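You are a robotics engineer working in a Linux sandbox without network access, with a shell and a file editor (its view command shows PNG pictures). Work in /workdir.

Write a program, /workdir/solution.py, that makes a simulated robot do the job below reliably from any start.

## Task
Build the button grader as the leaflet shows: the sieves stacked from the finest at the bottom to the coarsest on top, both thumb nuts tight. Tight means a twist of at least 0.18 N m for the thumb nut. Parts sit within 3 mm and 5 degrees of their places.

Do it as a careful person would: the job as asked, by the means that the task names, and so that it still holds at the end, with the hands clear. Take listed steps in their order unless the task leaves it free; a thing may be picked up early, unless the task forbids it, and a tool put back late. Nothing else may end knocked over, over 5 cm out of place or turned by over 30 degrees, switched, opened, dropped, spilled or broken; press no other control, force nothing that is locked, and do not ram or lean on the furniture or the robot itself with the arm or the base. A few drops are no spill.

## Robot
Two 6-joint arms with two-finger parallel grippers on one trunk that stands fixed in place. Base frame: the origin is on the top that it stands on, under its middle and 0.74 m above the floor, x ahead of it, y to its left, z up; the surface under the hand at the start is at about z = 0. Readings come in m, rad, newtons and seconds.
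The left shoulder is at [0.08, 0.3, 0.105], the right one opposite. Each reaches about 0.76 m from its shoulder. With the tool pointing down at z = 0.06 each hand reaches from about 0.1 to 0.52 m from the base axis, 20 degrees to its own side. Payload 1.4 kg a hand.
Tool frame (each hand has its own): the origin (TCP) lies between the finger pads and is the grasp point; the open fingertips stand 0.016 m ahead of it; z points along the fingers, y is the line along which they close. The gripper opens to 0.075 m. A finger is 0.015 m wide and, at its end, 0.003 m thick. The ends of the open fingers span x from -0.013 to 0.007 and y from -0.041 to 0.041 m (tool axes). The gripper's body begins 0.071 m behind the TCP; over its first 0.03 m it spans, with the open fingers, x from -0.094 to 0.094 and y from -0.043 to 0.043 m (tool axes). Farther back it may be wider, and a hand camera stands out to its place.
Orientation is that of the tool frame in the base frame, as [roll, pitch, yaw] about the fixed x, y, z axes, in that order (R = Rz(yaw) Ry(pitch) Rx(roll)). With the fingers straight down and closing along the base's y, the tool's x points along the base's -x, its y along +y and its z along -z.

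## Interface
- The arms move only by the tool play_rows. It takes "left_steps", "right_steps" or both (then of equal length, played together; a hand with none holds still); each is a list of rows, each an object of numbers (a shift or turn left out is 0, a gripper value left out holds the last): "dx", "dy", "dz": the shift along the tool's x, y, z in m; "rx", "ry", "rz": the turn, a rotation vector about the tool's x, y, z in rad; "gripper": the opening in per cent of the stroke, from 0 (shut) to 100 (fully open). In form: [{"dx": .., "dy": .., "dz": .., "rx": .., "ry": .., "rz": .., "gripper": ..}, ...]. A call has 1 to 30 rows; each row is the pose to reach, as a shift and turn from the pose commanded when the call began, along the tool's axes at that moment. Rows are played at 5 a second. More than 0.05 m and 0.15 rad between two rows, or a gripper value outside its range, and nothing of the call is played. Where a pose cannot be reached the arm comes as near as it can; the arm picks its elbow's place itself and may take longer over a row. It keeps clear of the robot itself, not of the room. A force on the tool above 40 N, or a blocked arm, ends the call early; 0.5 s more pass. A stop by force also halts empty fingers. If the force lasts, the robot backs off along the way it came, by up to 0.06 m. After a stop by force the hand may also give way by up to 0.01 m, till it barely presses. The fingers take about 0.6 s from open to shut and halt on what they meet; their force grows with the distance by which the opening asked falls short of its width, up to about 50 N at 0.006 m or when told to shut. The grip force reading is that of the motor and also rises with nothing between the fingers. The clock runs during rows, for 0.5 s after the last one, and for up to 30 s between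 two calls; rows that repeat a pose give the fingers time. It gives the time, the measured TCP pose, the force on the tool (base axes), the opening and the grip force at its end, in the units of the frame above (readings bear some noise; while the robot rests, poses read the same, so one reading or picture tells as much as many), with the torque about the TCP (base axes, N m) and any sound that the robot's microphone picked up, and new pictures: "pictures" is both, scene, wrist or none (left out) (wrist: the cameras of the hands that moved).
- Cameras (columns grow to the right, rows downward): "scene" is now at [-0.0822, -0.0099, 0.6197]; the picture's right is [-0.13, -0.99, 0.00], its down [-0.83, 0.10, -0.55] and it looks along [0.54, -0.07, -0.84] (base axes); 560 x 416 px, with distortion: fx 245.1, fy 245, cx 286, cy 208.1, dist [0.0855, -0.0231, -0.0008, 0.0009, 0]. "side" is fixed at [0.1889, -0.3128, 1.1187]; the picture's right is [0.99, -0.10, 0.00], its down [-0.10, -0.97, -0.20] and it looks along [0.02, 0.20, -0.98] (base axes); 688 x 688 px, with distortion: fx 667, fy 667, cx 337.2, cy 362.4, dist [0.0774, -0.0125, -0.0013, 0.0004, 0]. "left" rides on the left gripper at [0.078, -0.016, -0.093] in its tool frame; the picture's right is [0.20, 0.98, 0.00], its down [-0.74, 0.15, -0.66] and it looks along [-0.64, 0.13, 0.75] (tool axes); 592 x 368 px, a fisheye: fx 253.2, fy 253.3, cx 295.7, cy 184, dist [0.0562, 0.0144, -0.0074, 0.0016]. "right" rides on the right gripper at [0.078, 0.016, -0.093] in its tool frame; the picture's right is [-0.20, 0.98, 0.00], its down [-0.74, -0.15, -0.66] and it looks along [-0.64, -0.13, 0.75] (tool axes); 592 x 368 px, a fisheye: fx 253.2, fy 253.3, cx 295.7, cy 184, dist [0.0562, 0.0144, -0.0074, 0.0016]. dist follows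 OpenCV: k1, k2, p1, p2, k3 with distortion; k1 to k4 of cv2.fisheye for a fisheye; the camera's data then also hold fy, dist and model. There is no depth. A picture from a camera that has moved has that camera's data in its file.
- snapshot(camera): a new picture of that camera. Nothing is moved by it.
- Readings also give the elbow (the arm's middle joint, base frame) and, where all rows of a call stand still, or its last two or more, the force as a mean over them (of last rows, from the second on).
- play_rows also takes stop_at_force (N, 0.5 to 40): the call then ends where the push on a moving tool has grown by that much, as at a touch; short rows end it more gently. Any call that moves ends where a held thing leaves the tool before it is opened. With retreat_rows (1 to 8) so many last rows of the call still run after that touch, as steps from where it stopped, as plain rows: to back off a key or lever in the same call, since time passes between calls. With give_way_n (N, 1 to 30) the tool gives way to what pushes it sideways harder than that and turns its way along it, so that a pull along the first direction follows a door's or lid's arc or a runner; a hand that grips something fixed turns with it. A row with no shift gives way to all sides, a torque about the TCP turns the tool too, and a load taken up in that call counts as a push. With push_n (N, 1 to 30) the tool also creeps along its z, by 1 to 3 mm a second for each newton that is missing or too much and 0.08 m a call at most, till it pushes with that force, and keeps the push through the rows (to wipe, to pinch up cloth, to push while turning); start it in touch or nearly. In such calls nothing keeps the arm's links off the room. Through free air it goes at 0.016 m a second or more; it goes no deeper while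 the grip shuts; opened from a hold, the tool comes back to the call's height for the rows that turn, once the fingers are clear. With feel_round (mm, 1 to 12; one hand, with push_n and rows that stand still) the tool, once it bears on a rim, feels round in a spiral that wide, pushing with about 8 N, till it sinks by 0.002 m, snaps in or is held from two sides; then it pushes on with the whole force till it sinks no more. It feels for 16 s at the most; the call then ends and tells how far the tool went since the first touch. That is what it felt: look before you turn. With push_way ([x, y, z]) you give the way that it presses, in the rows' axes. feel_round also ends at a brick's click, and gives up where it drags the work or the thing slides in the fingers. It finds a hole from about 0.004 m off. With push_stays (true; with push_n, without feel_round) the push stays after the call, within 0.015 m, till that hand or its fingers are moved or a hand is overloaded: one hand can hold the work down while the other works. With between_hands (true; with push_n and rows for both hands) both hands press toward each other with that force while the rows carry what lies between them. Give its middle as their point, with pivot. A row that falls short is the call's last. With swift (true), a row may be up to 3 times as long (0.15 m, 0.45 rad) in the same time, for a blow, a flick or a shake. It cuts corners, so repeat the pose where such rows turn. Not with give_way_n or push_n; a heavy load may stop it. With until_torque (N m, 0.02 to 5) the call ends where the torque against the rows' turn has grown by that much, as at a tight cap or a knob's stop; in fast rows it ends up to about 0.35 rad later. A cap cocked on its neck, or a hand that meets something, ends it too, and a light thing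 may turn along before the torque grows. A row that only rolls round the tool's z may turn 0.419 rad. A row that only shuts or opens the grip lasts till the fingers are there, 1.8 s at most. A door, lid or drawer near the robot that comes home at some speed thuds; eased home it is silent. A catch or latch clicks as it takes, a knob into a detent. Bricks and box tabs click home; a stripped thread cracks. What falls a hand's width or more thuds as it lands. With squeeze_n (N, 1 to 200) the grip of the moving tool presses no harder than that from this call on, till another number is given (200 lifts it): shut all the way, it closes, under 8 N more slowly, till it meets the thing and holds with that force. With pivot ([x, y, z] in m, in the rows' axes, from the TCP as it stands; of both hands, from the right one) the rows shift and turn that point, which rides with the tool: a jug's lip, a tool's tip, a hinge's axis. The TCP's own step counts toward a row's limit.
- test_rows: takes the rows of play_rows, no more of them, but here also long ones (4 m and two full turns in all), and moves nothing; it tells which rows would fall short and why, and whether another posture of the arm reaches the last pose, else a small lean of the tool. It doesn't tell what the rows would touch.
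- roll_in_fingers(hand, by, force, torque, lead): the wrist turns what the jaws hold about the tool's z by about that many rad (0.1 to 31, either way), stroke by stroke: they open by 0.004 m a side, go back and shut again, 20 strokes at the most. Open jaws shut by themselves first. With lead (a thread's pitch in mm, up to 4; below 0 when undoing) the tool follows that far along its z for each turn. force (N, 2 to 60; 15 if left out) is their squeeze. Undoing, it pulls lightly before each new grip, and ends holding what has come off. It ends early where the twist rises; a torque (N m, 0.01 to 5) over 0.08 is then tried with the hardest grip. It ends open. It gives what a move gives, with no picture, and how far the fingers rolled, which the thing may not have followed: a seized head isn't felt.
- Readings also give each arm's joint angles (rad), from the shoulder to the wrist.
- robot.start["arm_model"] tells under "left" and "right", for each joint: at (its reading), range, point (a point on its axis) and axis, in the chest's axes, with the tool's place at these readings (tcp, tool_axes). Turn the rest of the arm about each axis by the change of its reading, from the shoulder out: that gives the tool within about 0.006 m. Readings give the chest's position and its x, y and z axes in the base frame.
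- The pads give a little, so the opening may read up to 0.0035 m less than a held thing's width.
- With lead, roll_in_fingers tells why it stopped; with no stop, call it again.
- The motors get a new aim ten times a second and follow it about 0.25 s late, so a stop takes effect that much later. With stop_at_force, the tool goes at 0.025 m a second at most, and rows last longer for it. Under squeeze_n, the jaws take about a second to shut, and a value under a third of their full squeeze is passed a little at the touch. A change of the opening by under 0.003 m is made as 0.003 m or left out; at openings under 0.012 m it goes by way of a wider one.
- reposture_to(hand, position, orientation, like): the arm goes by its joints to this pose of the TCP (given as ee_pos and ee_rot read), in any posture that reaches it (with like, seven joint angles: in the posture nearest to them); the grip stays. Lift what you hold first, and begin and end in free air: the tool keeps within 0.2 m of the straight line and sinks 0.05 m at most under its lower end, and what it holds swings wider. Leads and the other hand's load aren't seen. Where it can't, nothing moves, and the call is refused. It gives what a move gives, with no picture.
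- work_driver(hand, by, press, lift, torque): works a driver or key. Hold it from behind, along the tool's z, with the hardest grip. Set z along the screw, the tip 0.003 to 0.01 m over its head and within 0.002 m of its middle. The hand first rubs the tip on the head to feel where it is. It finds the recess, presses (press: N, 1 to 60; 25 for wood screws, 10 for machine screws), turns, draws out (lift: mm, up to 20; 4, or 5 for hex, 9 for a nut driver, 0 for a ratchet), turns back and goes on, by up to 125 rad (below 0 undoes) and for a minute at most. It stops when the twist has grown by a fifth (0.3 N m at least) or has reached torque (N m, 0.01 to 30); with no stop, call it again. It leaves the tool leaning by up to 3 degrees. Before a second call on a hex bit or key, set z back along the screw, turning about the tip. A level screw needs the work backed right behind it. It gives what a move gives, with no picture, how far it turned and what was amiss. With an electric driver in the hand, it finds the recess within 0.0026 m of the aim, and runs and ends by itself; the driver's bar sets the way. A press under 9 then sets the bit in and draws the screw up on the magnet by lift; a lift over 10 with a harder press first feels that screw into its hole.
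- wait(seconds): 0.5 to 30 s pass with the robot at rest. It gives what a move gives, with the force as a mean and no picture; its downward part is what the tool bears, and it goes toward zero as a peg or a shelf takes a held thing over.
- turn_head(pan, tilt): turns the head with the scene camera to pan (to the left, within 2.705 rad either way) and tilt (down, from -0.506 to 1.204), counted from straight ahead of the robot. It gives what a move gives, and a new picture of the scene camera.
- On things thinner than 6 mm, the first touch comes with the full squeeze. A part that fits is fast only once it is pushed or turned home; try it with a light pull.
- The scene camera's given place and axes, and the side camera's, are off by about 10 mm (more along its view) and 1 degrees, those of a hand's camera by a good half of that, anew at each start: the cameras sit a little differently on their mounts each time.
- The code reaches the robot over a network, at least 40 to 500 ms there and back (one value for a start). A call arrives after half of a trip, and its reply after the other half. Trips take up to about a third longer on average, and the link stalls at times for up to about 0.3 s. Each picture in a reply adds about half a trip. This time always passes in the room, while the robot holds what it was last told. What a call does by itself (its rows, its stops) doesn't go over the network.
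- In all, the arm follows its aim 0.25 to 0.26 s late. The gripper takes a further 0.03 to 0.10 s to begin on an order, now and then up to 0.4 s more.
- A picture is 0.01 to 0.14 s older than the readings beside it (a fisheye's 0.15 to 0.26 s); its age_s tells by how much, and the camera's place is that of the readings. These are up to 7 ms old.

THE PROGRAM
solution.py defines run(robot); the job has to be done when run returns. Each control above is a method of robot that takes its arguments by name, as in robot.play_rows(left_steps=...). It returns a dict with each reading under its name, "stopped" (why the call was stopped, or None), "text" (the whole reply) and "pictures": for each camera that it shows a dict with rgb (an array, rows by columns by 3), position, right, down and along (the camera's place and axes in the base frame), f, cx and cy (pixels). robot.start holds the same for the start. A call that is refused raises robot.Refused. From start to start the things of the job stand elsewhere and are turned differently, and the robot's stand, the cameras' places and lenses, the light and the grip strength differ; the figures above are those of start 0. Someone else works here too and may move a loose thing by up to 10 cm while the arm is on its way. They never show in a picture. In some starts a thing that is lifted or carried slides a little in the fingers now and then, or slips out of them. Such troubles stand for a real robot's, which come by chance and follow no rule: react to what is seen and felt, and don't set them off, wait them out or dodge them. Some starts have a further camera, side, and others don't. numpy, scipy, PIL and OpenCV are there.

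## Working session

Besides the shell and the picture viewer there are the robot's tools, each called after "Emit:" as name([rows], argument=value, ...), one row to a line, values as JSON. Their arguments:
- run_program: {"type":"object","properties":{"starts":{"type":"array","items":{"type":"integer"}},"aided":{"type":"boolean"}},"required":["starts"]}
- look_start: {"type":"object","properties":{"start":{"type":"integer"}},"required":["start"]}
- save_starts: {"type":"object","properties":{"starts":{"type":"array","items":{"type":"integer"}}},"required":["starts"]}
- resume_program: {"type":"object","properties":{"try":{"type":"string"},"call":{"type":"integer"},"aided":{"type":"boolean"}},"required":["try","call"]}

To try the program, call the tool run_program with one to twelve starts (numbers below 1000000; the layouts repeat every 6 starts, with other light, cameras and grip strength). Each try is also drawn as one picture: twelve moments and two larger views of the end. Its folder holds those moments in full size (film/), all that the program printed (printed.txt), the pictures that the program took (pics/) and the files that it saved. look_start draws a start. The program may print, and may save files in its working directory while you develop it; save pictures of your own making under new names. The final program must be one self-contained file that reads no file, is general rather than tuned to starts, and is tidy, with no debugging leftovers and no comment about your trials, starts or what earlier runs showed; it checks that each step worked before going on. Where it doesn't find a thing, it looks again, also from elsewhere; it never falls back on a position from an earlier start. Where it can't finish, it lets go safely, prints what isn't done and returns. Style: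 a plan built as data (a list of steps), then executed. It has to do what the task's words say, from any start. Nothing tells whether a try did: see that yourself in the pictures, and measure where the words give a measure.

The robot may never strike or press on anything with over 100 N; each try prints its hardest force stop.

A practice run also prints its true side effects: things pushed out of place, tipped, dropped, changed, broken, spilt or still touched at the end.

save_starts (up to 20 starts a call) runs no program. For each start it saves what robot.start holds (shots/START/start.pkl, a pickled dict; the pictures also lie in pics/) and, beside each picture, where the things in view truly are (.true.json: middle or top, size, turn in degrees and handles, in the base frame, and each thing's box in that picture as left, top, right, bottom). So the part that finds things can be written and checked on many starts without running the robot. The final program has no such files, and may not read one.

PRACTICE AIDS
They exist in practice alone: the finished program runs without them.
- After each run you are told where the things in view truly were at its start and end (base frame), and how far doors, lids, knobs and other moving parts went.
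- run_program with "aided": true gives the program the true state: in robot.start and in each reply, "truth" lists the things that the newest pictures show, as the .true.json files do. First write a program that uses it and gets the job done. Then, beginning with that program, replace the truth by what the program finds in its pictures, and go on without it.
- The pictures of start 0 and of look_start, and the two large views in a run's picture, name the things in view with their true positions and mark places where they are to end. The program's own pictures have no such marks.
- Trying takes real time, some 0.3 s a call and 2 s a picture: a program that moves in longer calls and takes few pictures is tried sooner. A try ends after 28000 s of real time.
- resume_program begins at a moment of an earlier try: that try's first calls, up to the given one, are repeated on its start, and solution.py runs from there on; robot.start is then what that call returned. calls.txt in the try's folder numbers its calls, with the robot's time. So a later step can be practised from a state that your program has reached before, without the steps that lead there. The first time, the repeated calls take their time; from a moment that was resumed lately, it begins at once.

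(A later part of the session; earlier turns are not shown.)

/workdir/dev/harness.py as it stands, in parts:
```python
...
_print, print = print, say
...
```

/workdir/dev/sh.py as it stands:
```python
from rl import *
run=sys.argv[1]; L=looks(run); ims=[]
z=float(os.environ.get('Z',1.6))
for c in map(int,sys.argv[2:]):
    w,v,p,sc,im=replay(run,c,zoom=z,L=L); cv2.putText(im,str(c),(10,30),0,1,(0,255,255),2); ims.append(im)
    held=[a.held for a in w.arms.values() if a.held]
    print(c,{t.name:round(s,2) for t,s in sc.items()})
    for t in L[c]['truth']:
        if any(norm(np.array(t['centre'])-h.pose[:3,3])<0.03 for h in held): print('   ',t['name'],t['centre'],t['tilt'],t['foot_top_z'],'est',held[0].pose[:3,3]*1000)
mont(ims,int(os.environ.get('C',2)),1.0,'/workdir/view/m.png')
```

View /workdir/view/m.png

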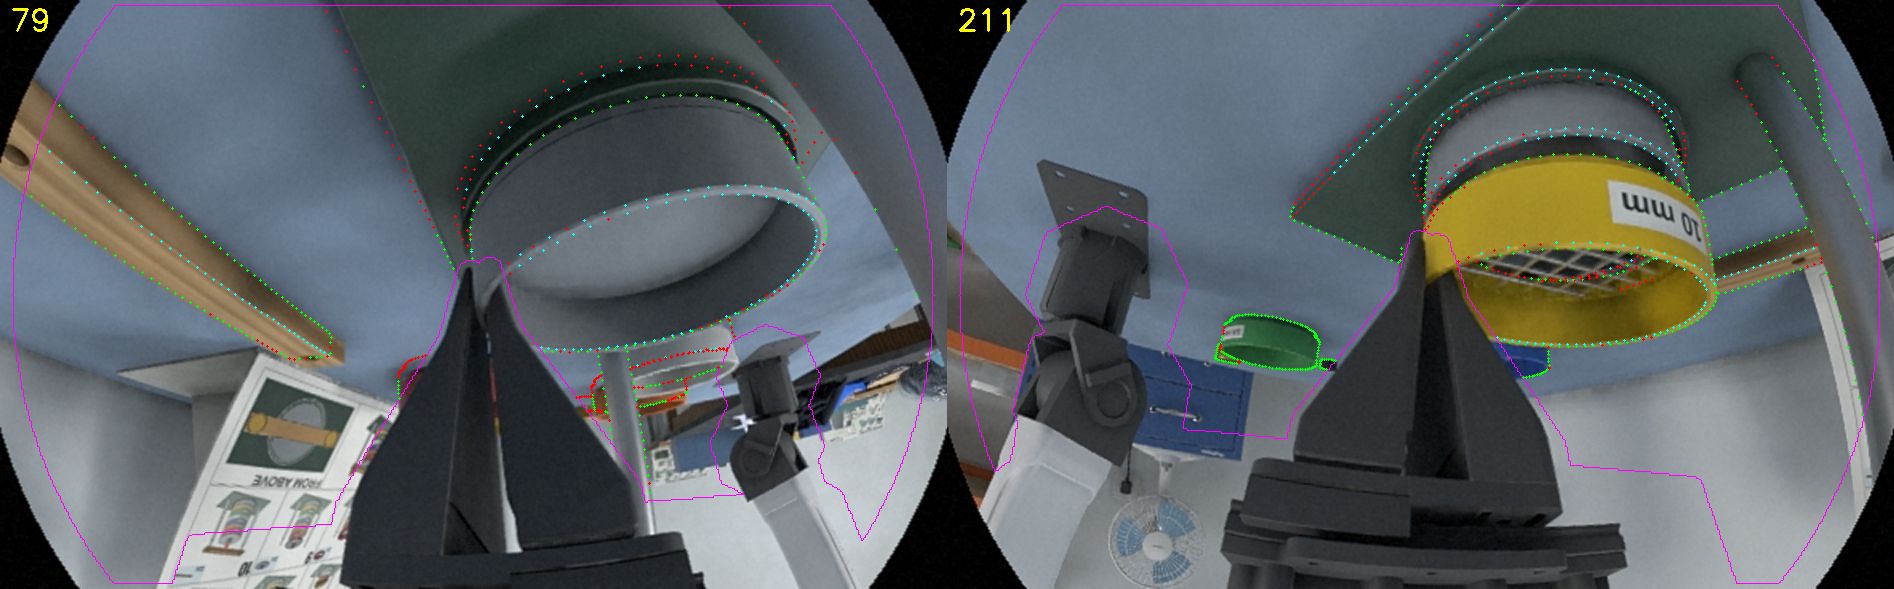

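```bash
cd /workdir && cat > dev/fr3.py <<'EOF'
import pickle,numpy as np
np.set_printoptions(precision=2,floatmode='fixed',suppress=True,linewidth=240)
D=np.pi/180
F=np.array([0.4, 0.85, 0.95, 1.3, 1.05, 0.7])
out=pickle.load(open('/workdir/dev/fr.pkl','rb'))
rows=[]
for k,rec in out.items():
    if k==('025_start11','left'): continue
    for r in rec:
        if len(r['q'])!=4 or r['stop'] or r['kw']: continue
        q=(r['q']-r['q'][0])/D; m=(r['now']-r['prev'])/D
        for j in range(6):
            if abs(q[1,j])>0.2 and abs(q[1,j])>abs(q[3,j])+0.2:
                s=np.sign(q[1,j]); size=abs(q[3,j])/F[j]
                v=(abs(q[1,j])/F[j]-size)/np.interp(size,(0,0.16,0.7,2.0),(1.4,1.85,1.85,1.5))
                rows.append((j,s,abs(q[3,j]),v,m[j]*s,int(k[0].split('start')[1]),k[1]=='left',r['c'],r['prev'][1]/D))
R=np.array(rows)
for j in range(6):
    for s in (1,-1):
        A=R[(R[:,0]==j)&(R[:,1]==s)]
        txt=''
        for lo,hi in ((0.6,1.02),(1.02,1.2),(1.2,1.4),(1.4,1.9)):
            B=A[(A[:,3]>=lo)&(A[:,3]<hi)&(A[:,2]>0.15)&(A[:,2]<1)]
            if len(B): txt+=f' | v{lo}: n={len(B):3d} want {B[:,2].mean():.2f} got {B[:,4].mean():.2f} sd {np.std(B[:,4]-B[:,2]):.2f}'
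        print(j,int(s),txt)
print('j1 by run')
for run in (6,7,8,9,10,11):
  for left in (1,0):
    txt=''
    for s in (1,-1):
        B=R[(R[:,0]==1)&(R[:,1]==s)&(R[:,5]==run)&(R[:,6]==left)&(R[:,2]>0.15)&(R[:,2]<1)]
        if len(B): txt+=f' | {s} n={len(B):3d} v {B[:,3].mean():.2f} want {B[:,2].mean():.2f} got {B[:,4].mean():.2f} sd {np.std(B[:,4]-B[:,2]):.2f}'
    print(run,left,txt)
EOF
python3 dev/fr3.py; python3 dev/sh.py 025_start9 330 354 403 423
```

```text
0 1  | v0.6: n=  1 want 0.65 got 0.36 sd 0.00 | v1.02: n=  2 want 0.77 got 0.48 sd 0.11 | v1.2: n=  4 want 0.50 got 0.21 sd 0.12 | v1.4: n=  1 want 0.55 got 0.16 sd 0.00
0 -1  | v0.6: n=  4 want 0.63 got 0.42 sd 0.25 | v1.4: n=  1 want 0.67 got 0.25 sd 0.00
1 1  | v0.6: n= 50 want 0.38 got 0.41 sd 0.33 | v1.02: n= 74 want 0.39 got 0.26 sd 0.31 | v1.2: n= 56 want 0.41 got 0.23 sd 0.38 | v1.4: n=133 want 0.50 got 0.10 sd 0.26
1 -1  | v0.6: n= 49 want 0.48 got 0.31 sd 0.36 | v1.02: n= 59 want 0.41 got 0.30 sd 0.30 | v1.2: n= 51 want 0.40 got 0.24 sd 0.33 | v1.4: n= 82 want 0.46 got 0.10 sd 0.32
2 1  | v0.6: n=  5 want 0.56 got 0.83 sd 0.52
2 -1  | v0.6: n=  6 want 0.63 got 0.65 sd 0.35 | v1.02: n=  1 want 0.36 got 0.02 sd 0.00
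3 1  | v0.6: n= 86 want 0.39 got 0.28 sd 0.27 | v1.02: n=121 want 0.34 got 0.28 sd 0.28 | v1.2: n= 19 want 0.31 got 0.16 sd 0.29 | v1.4: n=  4 want 0.43 got 0.47 sd 0.54
3 -1  | v0.6: n= 72 want 0.36 got 0.31 sd 0.26 | v1.02: n=110 want 0.38 got 0.28 sd 0.24 | v1.2: n= 31 want 0.43 got 0.28 sd 0.29 | v1.4: n=  8 want 0.46 got 0.23 sd 0.38
4 1  | v0.6: n= 69 want 0.33 got 0.28 sd 0.24 | v1.02: n= 61 want 0.36 got 0.30 sd 0.27 | v1.2: n= 24 want 0.42 got 0.35 sd 0.38 | v1.4: n= 18 want 0.50 got 0.27 sd 0.58
4 -1  | v0.6: n=104 want 0.33 got 0.27 sd 0.23 | v1.02: n= 97 want 0.36 got 0.28 sd 0.24 | v1.2: n= 48 want 0.40 got 0.19 sd 0.32 | v1.4: n= 45 want 0.48 got 0.09 sd 0.28
5 1  | v0.6: n= 42 want 0.37 got 0.16 sd 0.28 | v1.02: n=109 want 0.39 got 0.25 sd 0.24 | v1.2: n= 99 want 0.45 got 0.31 sd 0.26 | v1.4: n= 62 want 0.41 got 0.19 sd 0.31
5 -1  | v0.6: n= 31 want 0.32 got 0.17 sd 0.33 | v1.02: n= 80 want 0.34 got 0.21 sd 0.22 | v1.2: n=108 want 0.38 got 0.27 sd 0.33 | v1.4: n= 52 want 0.48 got 0.24 sd 0.41
j1 by run
6 1  | 1 n= 32 v 1.38 want 0.45 got 0.16 sd 0.29 | -1 n= 21 v 1.25 want 0.39 got 0.24 sd 0.39
6 0  | 1 n= 18 v 1.07 want 0.41 got 0.36 sd 0.24 | -1 n= 16 v 1.06 want 0.44 got 0.37 sd 0.33
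7 1  | 1 n=  9 v 1.53 want 0.53 got 0.49 sd 0.59 | -1 n= 56 v 1.48 want 0.52 got 0.06 sd 0.17
7 0  | 1 n= 36 v 1.36 want 0.54 got 0.24 sd 0.35 | -1 n= 21 v 1.10 want 0.38 got 0.29 sd 0.30
8 1  | 1 n= 32 v 1.38 want 0.51 got 0.26 sd 0.50 | -1 n= 38 v 1.17 want 0.37 got 0.18 sd 0.29
8 0  | 1 n= 24 v 1.02 want 0.37 got 0.43 sd 0.34 | -1 n= 12 v 0.99 want 0.55 got 0.55 sd 0.33
9 1  | 1 n= 37 v 1.42 want 0.45 got 0.08 sd 0.29 | -1 n=  7 v 1.13 want 0.30 got 0.54 sd 0.41
9 0  | 1 n= 10 v 1.14 want 0.40 got 0.34 sd 0.45 | -1 n= 26 v 1.37 want 0.45 got 0.12 sd 0.31
10 1  | 1 n= 16 v 1.22 want 0.42 got 0.25 sd 0.31 | -1 n= 11 v 1.30 want 0.51 got 0.25 sd 0.35
10 0  | 1 n= 74 v 1.46 want 0.40 got 0.08 sd 0.19 | -1 n= 23 v 1.39 want 0.39 got 0.23 sd 0.33
11 1 
11 0  | 1 n= 25 v 1.12 want 0.38 got 0.25 sd 0.21 | -1 n= 10 v 1.09 want 0.40 got 0.38 sd 0.23
330 {'base': np.float64(0.84), 'white': np.float64(0.47), 'orange': np.float64(0.69), 'red': np.float64(0.86), 'lid': np.float64(0.95), 'right nut': np.float64(1.0)}
    sieve [0.233, -0.069, 0.14] 0 [0.125, 0.155] est [233.9 -75.5 165.8]
    sieve [0.231, -0.069, 0.182] 4 [0.162, 0.201] est [233.9 -75.5 165.8]
354 {'base': np.float64(0.83), 'white': np.float64(0.48), 'orange': np.float64(0.71), 'red': np.float64(0.85), 'lid': np.float64(0.95), 'right nut': np.float64(1.0)}
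    sieve [0.233, -0.069, 0.14] 0 [0.125, 0.155] est [233.5 -76.1 166.8]
    sieve [0.231, -0.069, 0.182] 4 [0.163, 0.202] est [233.5 -76.1 166.8]
403 {'base': np.float64(0.87), 'orange': np.float64(0.71), 'red': np.float64(0.9), 'bar': np.float64(0.99), 'right nut': np.float64(1.0)}
    sieve [0.233, -0.069, 0.14] 0 [0.125, 0.155] est [235.0 -74.7 163.4]
    sieve [0.233, -0.067, 0.179] 5 [0.159, 0.2] est [235.0 -74.7 163.4]
423 {'base': np.float64(0.81), 'orange': np.float64(0.71), 'red': np.float64(0.9), 'bar': np.float64(0.99), 'right nut': np.float64(1.0)}
    sieve [0.233, -0.069, 0.14] 0 [0.125, 0.155] est [235.3 -74.3 163.7]
    sieve [0.233, -0.067, 0.18] 5 [0.159, 0.2] est [235.3 -74.3 163.7]
```

View /workdir/view/m.png

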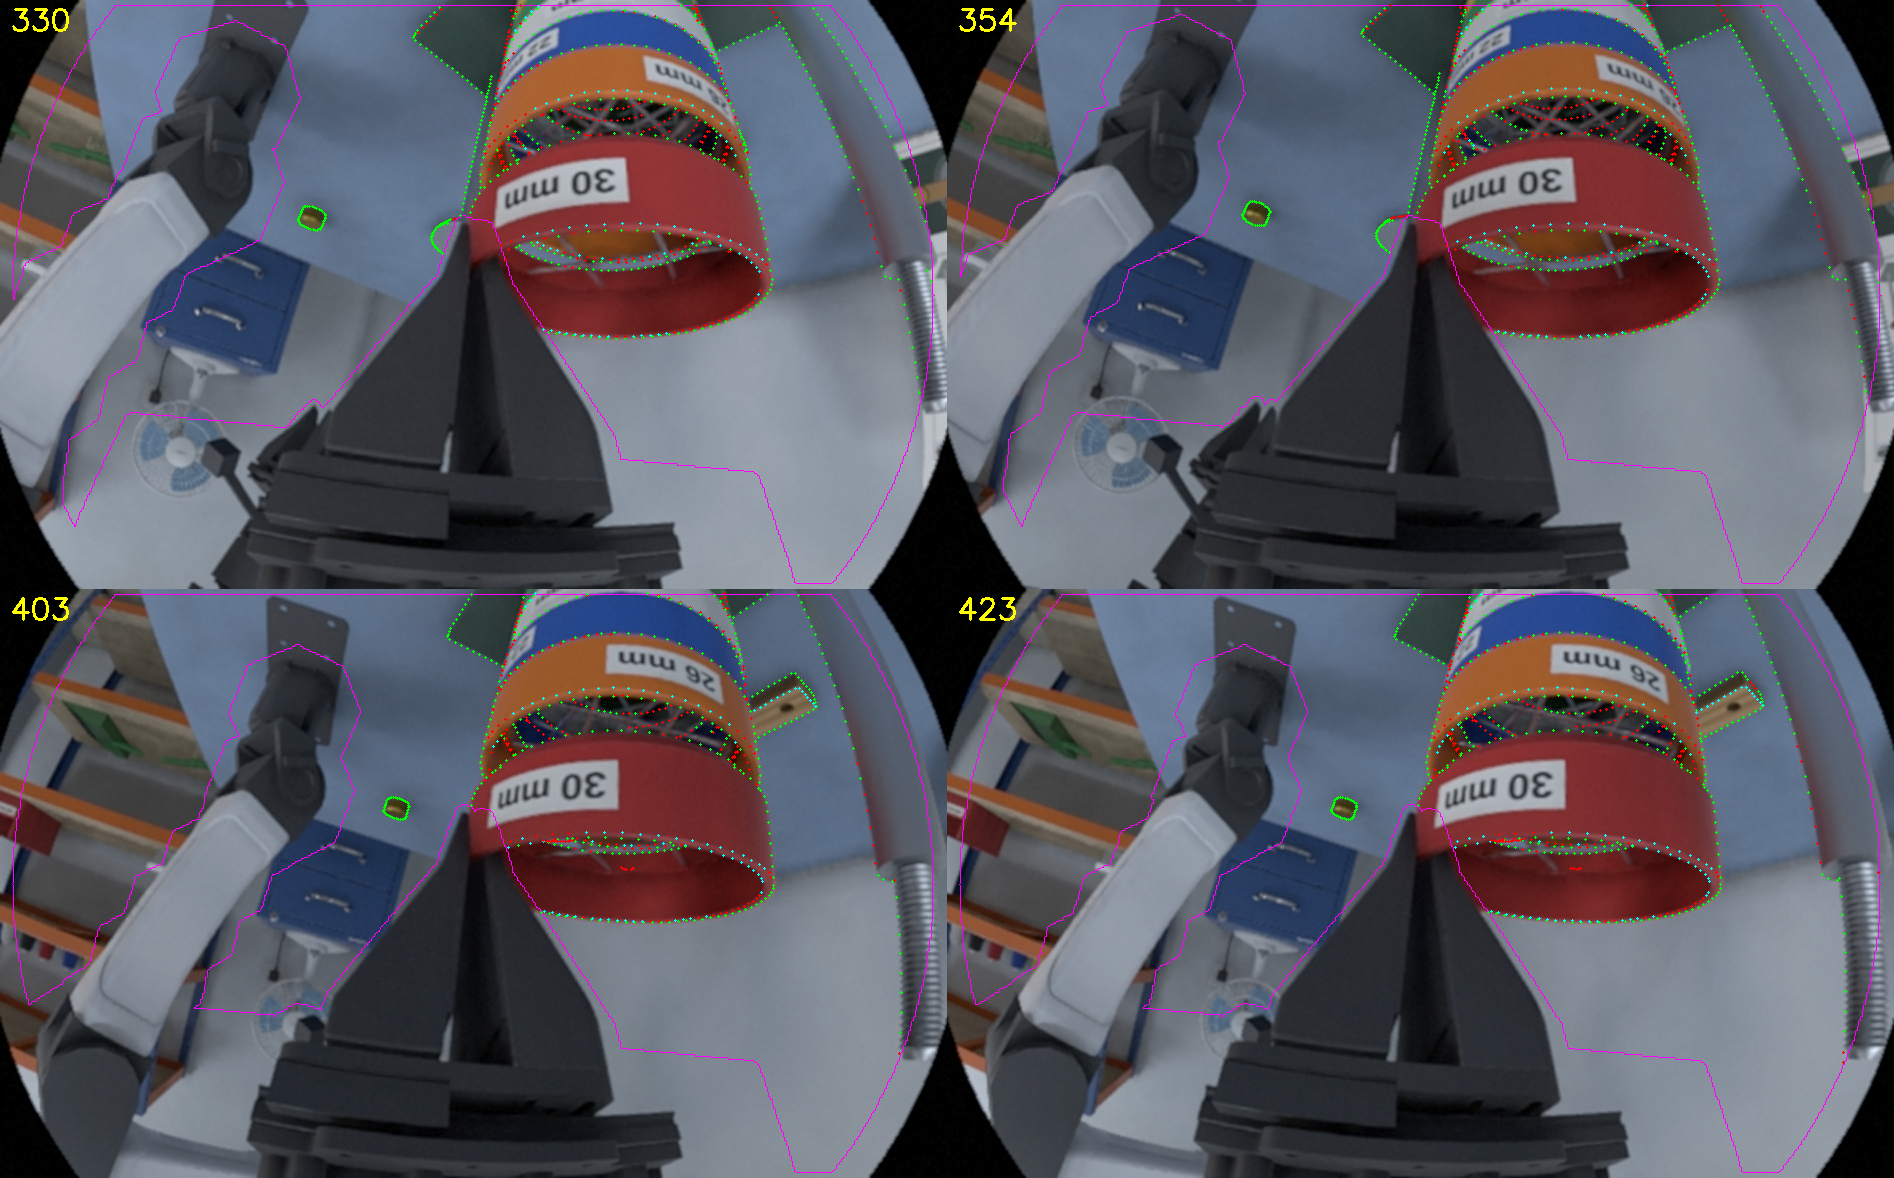

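```bash
cd /workdir && cat > dev/fr4.py <<'EOF'
import pickle,numpy as np
np.set_printoptions(precision=2,floatmode='fixed',suppress=True,linewidth=240)
D=np.pi/180
F=np.array([0.4, 0.85, 0.95, 1.3, 1.05, 0.7])
out=pickle.load(open('/workdir/dev/fr.pkl','rb'))
rows=[]
for k,rec in out.items():
    if k==('025_start11','left'): continue
    for r in rec:
        if len(r['q'])!=4 or r['stop'] or r['kw']: continue
        q=(r['q']-r['q'][0])/D; m=(r['now']-r['prev'])/D; z=(r['q'][0]-r['prev'])/D
        for j in range(6):
            if abs(q[1,j])>0.2 and abs(q[1,j])>abs(q[3,j])+0.2:
                s=np.sign(q[1,j])
                rows.append((j,s,abs(q[3,j]),abs(q[1,j]),m[j]*s,z[j]*s,int(k[0].split('start')[1])*2+(k[1]=='left'),r['c']))
R=np.array(rows)
for j in (1,3,4,5):
    A=R[(R[:,0]==j)&(R[:,2]<0.9)]
    print('joint',j,'offset sd',A[:,5].std())
    for lo,hi in ((-3,-0.6),(-0.6,-0.3),(-0.3,0),(0,0.3),(0.3,0.6),(0.6,3)):
        B=A[(A[:,5]>=lo)&(A[:,5]<hi)]
        if len(B): print('  ',lo,hi,len(B),f'peak {B[:,3].mean():.2f} want {B[:,2].mean():.2f} got {B[:,4].mean():.2f} sd {np.std(B[:,4]-B[:,2]):.2f}')
    X=np.c_[np.ones(len(A)),A[:,2],A[:,3],A[:,5]]
    b=np.linalg.lstsq(X,A[:,4],rcond=None)[0]; print('  fit',b,'res',np.std(X@b-A[:,4]))
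for key,a,b in ((15,173,222),(19,314,356),(19,380,424)):
    print(key); 
    for j in (1,4,0): print(j,R[(R[:,6]==key)&(R[:,0]==j)&(R[:,7]>=a)&(R[:,7]<=b)][:8,[1,2,3,4,5]].T)
EOF
python3 dev/fr4.py
```

```text
joint 1 offset sd 0.6972695326883736
   -3 -0.6 162 peak 2.78 want 0.48 got 0.04 sd 0.17
   -0.6 -0.3 106 peak 2.51 want 0.44 got 0.17 sd 0.24
   -0.3 0 120 peak 2.22 want 0.37 got 0.27 sd 0.33
   0 0.3 96 peak 2.27 want 0.39 got 0.30 sd 0.33
   0.3 0.6 47 peak 2.42 want 0.46 got 0.40 sd 0.39
   0.6 3 19 peak 2.18 want 0.34 got 0.59 sd 0.49
  fit [ 0.43  0.51 -0.16  0.14] res 0.269153987791773
joint 3 offset sd 0.9430941272638066
   -3 -0.6 86 peak 2.99 want 0.35 got 0.17 sd 0.21
   -0.6 -0.3 134 peak 2.89 want 0.33 got 0.18 sd 0.22
   -0.3 0 121 peak 2.77 want 0.32 got 0.29 sd 0.21
   0 0.3 94 peak 2.75 want 0.32 got 0.35 sd 0.25
   0.3 0.6 60 peak 2.87 want 0.32 got 0.28 sd 0.33
   0.6 3 25 peak 3.01 want 0.36 got 0.45 sd 0.42
  fit [0.09 0.33 0.03 0.05] res 0.2386803875910414
joint 4 offset sd 2.2418660865992392
   -3 -0.6 94 peak 2.94 want 0.40 got 0.06 sd 0.19
   -0.6 -0.3 95 peak 2.41 want 0.32 got 0.11 sd 0.19
   -0.3 0 216 peak 2.37 want 0.30 got 0.19 sd 0.21
   0 0.3 130 peak 2.30 want 0.29 got 0.38 sd 0.21
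   0.3 0.6 32 peak 2.28 want 0.27 got 0.55 sd 0.16
   0.6 3 15 peak 2.40 want 0.25 got 0.70 sd 0.35
  fit [ 0.33  0.48 -0.10  0.01] res 0.2455378234883679
joint 5 offset sd 2.073521415304454
   -3 -0.6 104 peak 2.10 want 0.39 got -0.01 sd 0.19
   -0.6 -0.3 86 peak 1.93 want 0.36 got 0.11 sd 0.19
   -0.3 0 283 peak 1.85 want 0.32 got 0.17 sd 0.16
   0 0.3 171 peak 1.81 want 0.31 got 0.31 sd 0.19
   0.3 0.6 25 peak 1.90 want 0.34 got 0.50 sd 0.20
   0.6 3 25 peak 1.98 want 0.37 got 1.12 sd 0.31
  fit [0.06 0.41 0.01 0.03] res 0.25246705625054516
15
1 [[-1.00 -1.00 -1.00 -1.00 -1.00 -1.00 -1.00 -1.00]
 [ 0.48  0.52  0.52  0.50  0.50  0.46  0.51  0.51]
 [ 2.07  2.44  2.65  2.85  3.01  3.04  3.12  3.11]
 [-0.07  0.07 -0.04 -0.02  0.05  0.01 -0.00  0.00]
 [-0.44 -0.44 -0.44 -0.44 -0.44 -0.44 -0.44 -0.44]]
4 [[-1.00 -1.00  1.00 -1.00 -1.00 -1.00 -1.00]
 [ 0.58  0.34  0.13  0.14  0.14  0.12  0.15]
 [ 2.49  2.44  2.06  1.99  2.06  2.02  2.07]
 [ 0.27  0.40  0.31 -0.02  0.06  0.04  0.17]
 [-0.33 -0.33  0.33 -0.33 -0.33 -0.33 -0.33]]
0 []
19
1 [[ 1.00  1.00  1.00  1.00  1.00  1.00  1.00  1.00]
 [ 0.27  0.30  0.29  0.32  0.34  0.35  0.39  0.40]
 [ 2.22  2.26  2.50  2.55  2.68  2.75  2.82  2.89]
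 [ 0.12 -0.23  0.05 -0.08 -0.01  0.03  0.01 -0.04]
 [-1.23 -1.23 -1.23 -1.23 -1.23 -1.23 -1.23 -1.23]]
4 [[ 1.00 -1.00 -1.00  1.00 -1.00 -1.00 -1.00 -1.00]
 [ 0.46  0.32  0.38  0.09  0.17  0.19  0.11  0.13]
 [ 3.29  2.79  2.86  1.95  2.19  2.31  2.13  2.09]
 [ 0.86  0.11  0.32  0.25 -0.03 -0.01  0.08  0.08]
 [ 0.40 -0.39 -0.39  0.39 -0.39 -0.39 -0.39 -0.40]]
0 []
19
1 [[-1.00  1.00  1.00]
 [ 0.18  0.95  0.61]
 [ 2.80  2.70  2.99]
 [ 1.12 -0.02  0.57]
 [ 1.01 -1.03 -0.59]]
4 [[-1.00 -1.00 -1.00 -1.00 -1.00 -1.00 -1.00 -1.00]
 [ 0.43  0.55  0.47  0.53  0.51  0.51  0.51  0.49]
 [ 2.51  2.97  3.10  3.32  3.45  3.55  3.65  3.68]
 [-0.13  0.03 -0.07  0.00 -0.00 -0.04  0.01  0.03]
 [-1.23 -1.24 -1.23 -1.22 -1.22 -1.22 -1.22 -1.22]]
0 []
```

```bash
cd /workdir && ls && wc -l src/*.py && cat build.sh && cat src/a_geom.py src/b_arm.py
```

```text
__pycache__
build.sh
dev
lg.sh
mont.py
pics
runs
shots
solution.py
src
start0
view
xb.sh
  138 src/a_geom.py
  266 src/b_arm.py
  148 src/c_shapes.py
  118 src/d_view.py
  440 src/e_scene.py
  156 src/f_space.py
  533 src/g_work.py
   45 src/h_plan.py
 1844 total
#!/bin/sh
# usage: build.sh            -> final solution
#        build.sh "dict(...)" -> with the development harness
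cd /workdir
cat src/*.py > solution.py
if [ -n "$1" ]; then printf '\nCONFIG = %s\n' "$1" >> solution.py; cat dev/harness.py $2 >> solution.py; fi
python3 -m py_compile solution.py
import itertools

import cv2
import numpy as np
from scipy.spatial.distance import cdist
from scipy.spatial.transform import Rotation

MM = 1e-3
DEG = np.pi / 180
HANDS = ("left", "right")
UP = np.array([0.0, 0.0, 1.0])


class Trouble(Exception):
    """A step did not work."""


# ---------------------------------------------------------------- geometry

def pose(position=(0, 0, 0), rotation=None):
    T = np.eye(4)
    T[:3, 3] = position
    if rotation is not None:
        T[:3, :3] = rotation
    return T


def turn(vector):
    return cv2.Rodrigues(np.array(vector, float))[0]


def turn_of(R):
    return Rotation.from_matrix(R).as_rotvec()


def twist(x):
    return pose(x[:3], turn(x[3:6]))


def twist_of(T):
    return np.r_[T[:3, 3], turn_of(T[:3, :3])]


def inverse(T):
    return pose(-T[:3, :3].T @ T[:3, 3], T[:3, :3].T)


def adjoint(T):
    R = T[:3, :3]
    return np.block([[R, np.cross(T[:3, 3], R.T).T], [np.zeros((3, 3)), R]])


def apply(T, points):
    return np.asarray(points) @ T[:3, :3].T + T[:3, 3]


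def shifted(T, by):
    return pose(by) @ T


def raised(T, by):
    return shifted(T, by * UP)


def flat(x, y, z=0.0, yaw=0.0):
    return pose((x, y, z), turn((0, 0, yaw)))


def yaw_of(T):
    return np.arctan2(T[1, 0] - T[0, 1], T[0, 0] + T[1, 1])


def heading_of(T):
    """The way in which tool poses point, from the line along which their fingers close."""
    return np.arctan2(-T[..., 0, 1], T[..., 1, 1])


def lean_of(T):
    return np.arccos(np.clip(T[2, 2], -1, 1))


def wrap(angle, period=2 * np.pi):
    return (angle + period / 2) % period - period / 2


def norm(v):
    return np.sqrt((np.asarray(v) ** 2).sum(-1))


def unit(v):
    return v / (norm(v)[..., None] + 1e-12)


def nearest_rotation(M):
    u, _, vt = np.linalg.svd(M)
    return u @ vt


def tool_pose(position, yaw, tilt):
    """Fingers down and leaning by tilt toward the heading yaw; they close along a level line."""
    return pose(position, turn((0, 0, yaw)) @ turn((0, -tilt, 0)) @ np.diag([-1.0, 1.0, -1.0]))


def circle(radius, z, count, phase=0.0):
    a = phase + np.arange(count) * 2 * np.pi / count
    return np.stack([radius * np.cos(a), radius * np.sin(a), np.full(count, z)], 1)


def between(a, b, count):
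    return np.linspace(np.asarray(a, float), np.asarray(b, float), count)



def spread(shift, lift, lean, yaw):
    """Deviations or tolerances of a pose, from mm and degrees."""
    return np.array([shift * MM, shift * MM, lift * MM, lean * DEG, lean * DEG, yaw * DEG])


def miss_of(T, target, point=(0, 0, 0)):
    """The shift of a point of a pose, and the turn, that lead to a target."""
    return np.r_[apply(target, point) - apply(T, point), turn_of(target[:3, :3] @ T[:3, :3].T)]


def close(miss, within):
    share = np.abs(miss) / within
    return max(norm(share[:2]), share[2], norm(share[3:5]), share[5]) < 1


def straight(start, target):
    x = twist_of(inverse(start) @ target)
    return [start @ twist(x * t) for t in np.linspace(0, 1, int(2 + norm(x[:3]) / 0.015 + norm(x[3:]) / 0.1))[1:]]


def about(point, yaw):
    """A turn about the upright line through a point."""
    return flat(*point[:2], 0.0, yaw) @ flat(-point[0], -point[1])


# ---------------------------------------------------------------- the arms

JOINTS = [0, 1, 3, 4, 5, 6]
FRICTION_LAG = np.array([0.4, 0.85, 0.95, 1.3, 1.05, 0.7]) * DEG
BACKLASH = np.array([0.17, 0.0, 0.0, 0.0, 0.0, 0.0]) * DEG
SCATTER = np.array([0.2, 0.2, 0.45, 0.1, 0.1, 0.1]) * DEG
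FULL_OPENING = 0.075


class Chain:
    """Kinematics of one arm, for many postures at once."""

    def __init__(self, model, chest):
        self.home = np.array(model["at"])[JOINTS]
        self.low, self.high = np.array(model["range"])[JOINTS].T
        self.points = apply(chest, np.array(model["point"])[JOINTS])
        self.axes = unit(np.array(model["axis"])[JOINTS] @ chest[:3, :3].T)
        self.tool = chest @ pose(model["tcp"], nearest_rotation(np.array(model["tool_axes"]).T))
        self.cross = np.array([np.cross(np.eye(3), a) for a in self.axes])
        self.foot = self.points[0, :2]

    def links(self, q):
        q = np.atleast_2d(q) - self.home
        frames, T = [], np.eye(4)
        for j, K in enumerate(self.cross):
            R = np.eye(3) + np.sin(q[:, j, None, None]) * K + (1 - np.cos(q[:, j, None, None])) * (K @ K)
            step = np.zeros((len(q), 4, 4))
            step[:, :3, :3], step[:, :3, 3], step[:, 3, 3] = R, self.points[j] - R @ self.points[j], 1
            T = T @ step
            frames.append(T)
        return np.stack(frames, 1)

    def forward(self, q):
        T = self.links(q)[:, 5] @ self.tool
        return T[0] if np.ndim(q) == 1 else T

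    def jacobian(self, q):
        """Tool poses, and the TCP's shift and turn (base axes) per joint."""
        L = self.links(q)
        T = L[:, 5] @ self.tool
        axes = np.einsum("njab,jb->nja", L[:, :, :3, :3], self.axes)
        points = np.einsum("njab,jb->nja", L[:, :, :3, :3], self.points) + L[:, :, :3, 3]
        return T, np.concatenate([np.cross(axes, T[:, None, :3, 3] - points), axes], 2).transpose(0, 2, 1)

    def seed(self, T):
        away = T[:, :2, 3] - self.foot
        heading = np.arctan2(away[:, 1], away[:, 0])
        q = np.tile([0.0, 0.2, 1.5, 1.1, np.pi / 2, 0.0], (len(T), 1))
        q[:, 0] = heading * np.sign(self.axes[0, 2])
        roll = wrap(heading_of(T) - heading)
        q[:, 5] = np.clip(roll * np.sign(self.axes[5, 2]), -2.0, 2.0)
        return q

    def solve(self, targets, seed=None):
        """Joint angles for tool poses, and how far inside the joints' ranges each lies (below 0: out of reach)."""
        T = np.reshape(targets, (-1, 4, 4))
        q = self.seed(T) if seed is None else np.tile(seed, (len(T), 1))
        weight = np.r_[1, 1, 1, 0.25, 0.25, 0.25]
        for _ in range(25):
            F, J = self.jacobian(q)
            error = np.hstack([T[:, :3, 3] - F[:, :3, 3], turn_of(T[:, :3, :3] @ F[:, :3, :3].transpose(0, 2, 1))])
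            error, J = error * weight, J * weight[:, None]
            if np.abs(error).max() < 1e-6:
                break
            Jt = J.transpose(0, 2, 1)
            step = np.linalg.solve(Jt @ J + 1e-5 * np.eye(6), Jt @ error[..., None])[..., 0]
            q = np.clip(q + step / np.maximum(1, np.abs(step).max(1, keepdims=True) / 0.4), self.low - 0.3, self.high + 0.3)
        room = np.where(norm(error) < 2e-4, np.minimum(q - self.low, self.high - q).min(1), -1.0)
        return (q[0], room[0]) if np.ndim(targets) == 2 else (q, room)


class Arm:
    """One arm: its readings, its calibration, and rows that make up for the joints' friction."""

    def __init__(self, name, start):
        self.name = name
        self.side = 1 if name == "left" else -1
        self.chain = Chain(start["arm_model"][name], pose(start["chest position"], np.array(start["chest axes"]).T))
        self.offset = np.zeros(6)
        self.play = np.zeros(6)
        self.slack = np.zeros(6)
        self.lag = np.zeros(6)
        self.vigour = np.ones(6)
        along, right = unit(np.array([-0.643, 0.133 * self.side, 0.754])), np.array([0.203 * self.side, 0.979, 0.0])
        self.mount = pose((0.0775, -0.016 * self.side, -0.0935),
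                          nearest_rotation(np.column_stack([right, np.cross(along, right), along])))
        self.rest = self.chain.solve(tool_pose(np.r_[self.chain.foot + (0.2, 0.15 * self.side), 0.24], 0.6 * self.side, 30 * DEG))[0]
        self.held = None
        self.motors = None
        self.read(start)

    def read(self, reply):
        name = self.name
        T = pose(reply[name + "_ee_pos"], Rotation.from_euler("xyz", reply[name + "_ee_rot"]).as_matrix())
        self.motors = self.chain.solve(T, np.array(reply[name + "_joint angles"])[JOINTS])[0]
        self.opening = reply[name + "_opening"]
        self.force = np.array(reply[name + "_wrist_force"])
        self.torque = np.array(reply[name + "_torque"])

    @property
    def error(self):
        return self.offset + self.play + self.slack

    @property
    def joints(self):
        return self.motors + self.error

    @property
    def tool(self):
        return self.chain.forward(self.joints)

    def reach(self, targets, near=False):
        """True joint angles for tool poses, and the room that the motors have left there."""
        q, room = self.chain.solve(targets, self.joints if near else None)
        motors = q - self.error
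        return q, np.where(room > -1, np.minimum(motors - self.chain.low, self.chain.high - motors).min(-1), -1.0)

    def arc(self):
        """The shoulder or the elbow, whichever lowers the tool more steeply: its turn and the tool's shift for each metre up."""
        J = self.chain.jacobian(self.joints)[1][0]
        joint = min((1, 2), key=lambda j: norm(J[:2, j]) / abs(J[2, j]) + 0.1 * j)
        return np.eye(6)[joint] / J[2, joint], J[:3, joint] / J[2, joint]

    def miss(self, target, point):
        """The way from a point of the tool to its target, and each joint's effect on that point.

        Height is counted along the arc, on which the tool sinks most truly, and lean about the held part's axes."""
        T, J = (a[0] for a in self.chain.jacobian(self.joints))
        J[:3] += np.cross(J[3:].T, T[:3, :3] @ point).T
        axes = np.eye(6)
        axes[:2, 2] = -self.arc()[1][:2]
        if self.held:
            axes[3:, 3:] = turn((0, 0, -yaw_of(self.held.pose)))
        return axes @ miss_of(T, target, point), axes @ J

    def aims(self, path):
        """Motor aims that lead each joint along the path by its backlash and its friction lag."""
        aims, lag, slack, last = [], self.lag, self.slack, self.joints
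        for q in path:
            way = np.where(np.abs(q - last) > 0.06 * DEG, np.sign(q - last), 0)
            lag = np.where(way == 0, lag, way * np.maximum(FRICTION_LAG, way * lag))
            slack = np.where(way == 0, slack, -way * BACKLASH)
            last = np.where(way == 0, last, q)
            aims.append(np.clip(last - self.offset - self.play - slack + lag, self.chain.low + 0.002, self.chain.high - 0.002))
        return np.array(aims)

    def recentre(self, path):
        """After a move through free air each joint trails by its friction; any more is sag, which is discounted."""
        way = np.zeros(6)
        for q in path:
            way = np.where(np.abs(path[-1] - q) > 1.5 * DEG, np.sign(path[-1] - q), way)
        self.slack = np.where(way == 0, self.slack, -way * BACKLASH)
        self.lag = np.where(way == 0, np.clip(self.lag, -1.3 * FRICTION_LAG, 1.3 * FRICTION_LAG),
                            0.4 * self.lag + 0.6 * way * FRICTION_LAG)

    def rows(self, aims, opening):
        start = inverse(self.chain.forward(self.motors + self.lag))
        rows = [dict(zip(("dx", "dy", "dz", "rx", "ry", "rz"), map(float, twist_of(start @ T))))
                for T in self.chain.forward(aims)]
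        return rows if opening is None else [dict(row, gripper=float(100 * opening / FULL_OPENING)) for row in rows]

    def spans(self, path):
        """The length of each leg of a joint path, in rows at full speed."""
        T = self.chain.forward(np.asarray(path))
        angles = norm(turn_of(T[1:, :3, :3] @ T[:-1, :3, :3].transpose(0, 2, 1)))
        return np.max([norm(np.diff(T[:, :3, 3], axis=0)) / 0.032, angles / 0.095,
                       np.abs(np.diff(path, axis=0)).max(1) / 0.12], axis=0)

    def timed(self, path, speed=1.0):
        """A joint path cut into rows, eased in and out."""
        path = np.vstack([self.joints, path])
        fine = np.vstack([between(a, b, 9)[:-1] for a, b in zip(path, path[1:])] + [path[-1]])
        length = np.r_[0, np.cumsum(self.spans(fine) + 1e-9)] / speed
        count = int(np.ceil(length[-1] + min(2.0, 2 * length[-1])))
        pace = np.minimum(1.0, (1 + np.minimum(np.arange(count), np.arange(count)[::-1])) / 3)
        at = np.cumsum(pace) / pace.sum() * length[-1]
        return np.stack([np.interp(at, length, fine[:, j]) for j in range(6)], 1)


class Body:
    """The robot: plays joint paths and keeps the readings."""

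    def __init__(self, robot):
        self.robot = robot
        self.arms = {name: Arm(name, robot.start) for name in HANDS}
        self.on_move = None
        self.stopped = None

    def take(self, reply, aims=None):
        self.stopped = reply.get("stopped") or next((reply[key] for key in reply if "out of reach" in key), None)
        for name, arm in self.arms.items():
            if name + "_ee_pos" not in reply:
                continue
            before, aim = arm.motors, arm.motors + arm.lag
            arm.read(reply)
            travel, driven = np.abs(arm.motors - before), aims is not None and name in aims
            if driven:
                aim = aims[name][-1]
                travel = np.maximum(travel, np.ptp(aims[name], axis=0) - 3 * FRICTION_LAG)
            arm.lag = np.zeros(6) if driven and self.stopped else aim - arm.motors
            arm.slack = np.clip(arm.slack + before - arm.motors, -BACKLASH, BACKLASH)
            if self.on_move:
                self.on_move(arm, travel)
        return reply

    def send(self, arm, rows, aims, **options):
        self.take(self.robot.play_rows(**{arm.name + "_steps": rows}, **options), {arm.name: aims})

    def play(self, arm, aims, opening=None, **options):
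        """Play motor aims in as many calls as they need."""
        aims = np.vstack([arm.motors + arm.lag, aims])
        aims = np.vstack([between(a, b, int(2 + span / 1.45))[1:] for a, b, span in zip(aims, aims[1:], arm.spans(aims))])
        for part in np.array_split(aims, -(-len(aims) // 30)):
            self.send(arm, arm.rows(part, opening), part, **options)
            if self.stopped:
                break

    def follow(self, arm, path, speed=1.0, opening=None, free=True, **options):
        steps = np.vstack([arm.joints, arm.timed(path, speed)])
        self.play(arm, arm.aims(steps[1:]), opening, **options)
        if free and not self.stopped:
            arm.recentre(steps)

    def grip(self, arm, opening, squeeze=200):
        """Unload all joints, then work the fingers."""
        aims = between(arm.motors + arm.lag, arm.motors, 4)[[1, 2, 3, 3, 3, 3]]
        self.send(arm, arm.rows(aims[:4], None) + arm.rows(aims[4:], opening), aims, squeeze_n=squeeze)

    def trace(self, arm, poses, speed=0.5, **options):
        """Move the tool through poses that lie close together."""
        path, room = arm.reach(np.array(poses), near=True)
        if room.min() < -2 * DEG:
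            raise Trouble(f"the {arm.name} hand cannot reach that far")
        self.follow(arm, path, speed, **options)

    def line(self, arm, target, speed=0.5, **options):
        self.trace(arm, straight(arm.tool, target), speed, **options)

    def nudge(self, arm, target, point, within, vigour):
        """Jog the few joints that best cancel a small miss past their friction, and leave all joints unloaded."""
        miss, J = arm.miss(target, point)
        miss, J, best = miss / within, J / within[:, None], (np.inf, None)
        for count in range(1, 7):
            for some in map(list, itertools.combinations(range(6), count)):
                step, doubt = np.zeros(6), (J[:, some] ** 2).sum(0)
                step[some] = np.linalg.solve(J[:, some].T @ J[:, some] + np.diag(0.03 * doubt), J[:, some].T @ miss)
                cost = ((J @ step - miss) ** 2).sum() + 0.5 * doubt @ (SCATTER[some] ** 2 + 0.06 * step[some] ** 2)
                best = min(best, (cost, step), key=lambda b: b[0])
        way, start = np.sign(best[1]), arm.motors
        step = best[1] + np.abs(way) * (arm.slack + way * BACKLASH)
        size = np.abs(step) / FRICTION_LAG
        jog = size + vigour * np.interp(size, (0, 0.16, 0.7, 2.0), (1.4, 1.85, 1.85, 1.5))
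        moves = way * FRICTION_LAG * np.array([0 * size, jog, size + np.clip(size - 1, 0, 1), size])
        self.play(arm, np.clip(start + moves, arm.chain.low, arm.chain.high))
        short = size - (arm.motors - start) * way / FRICTION_LAG
        return np.where(way == 0, vigour, np.clip(vigour + 0.4 * short, 0.6, 1.8))

    def settle(self, arm, target, within, tries=5, point=(0, 0, 0)):
        """Nudge until a point of the tool rests at its target; tells whether it does."""
        point = np.array(point, float)
        for _ in range(tries):
            if close(arm.miss(target, point)[0], within):
                return True
            arm.vigour = self.nudge(arm, target, point, within, 0.8 * arm.vigour + 0.2)
        return close(arm.miss(target, point)[0], within)
```

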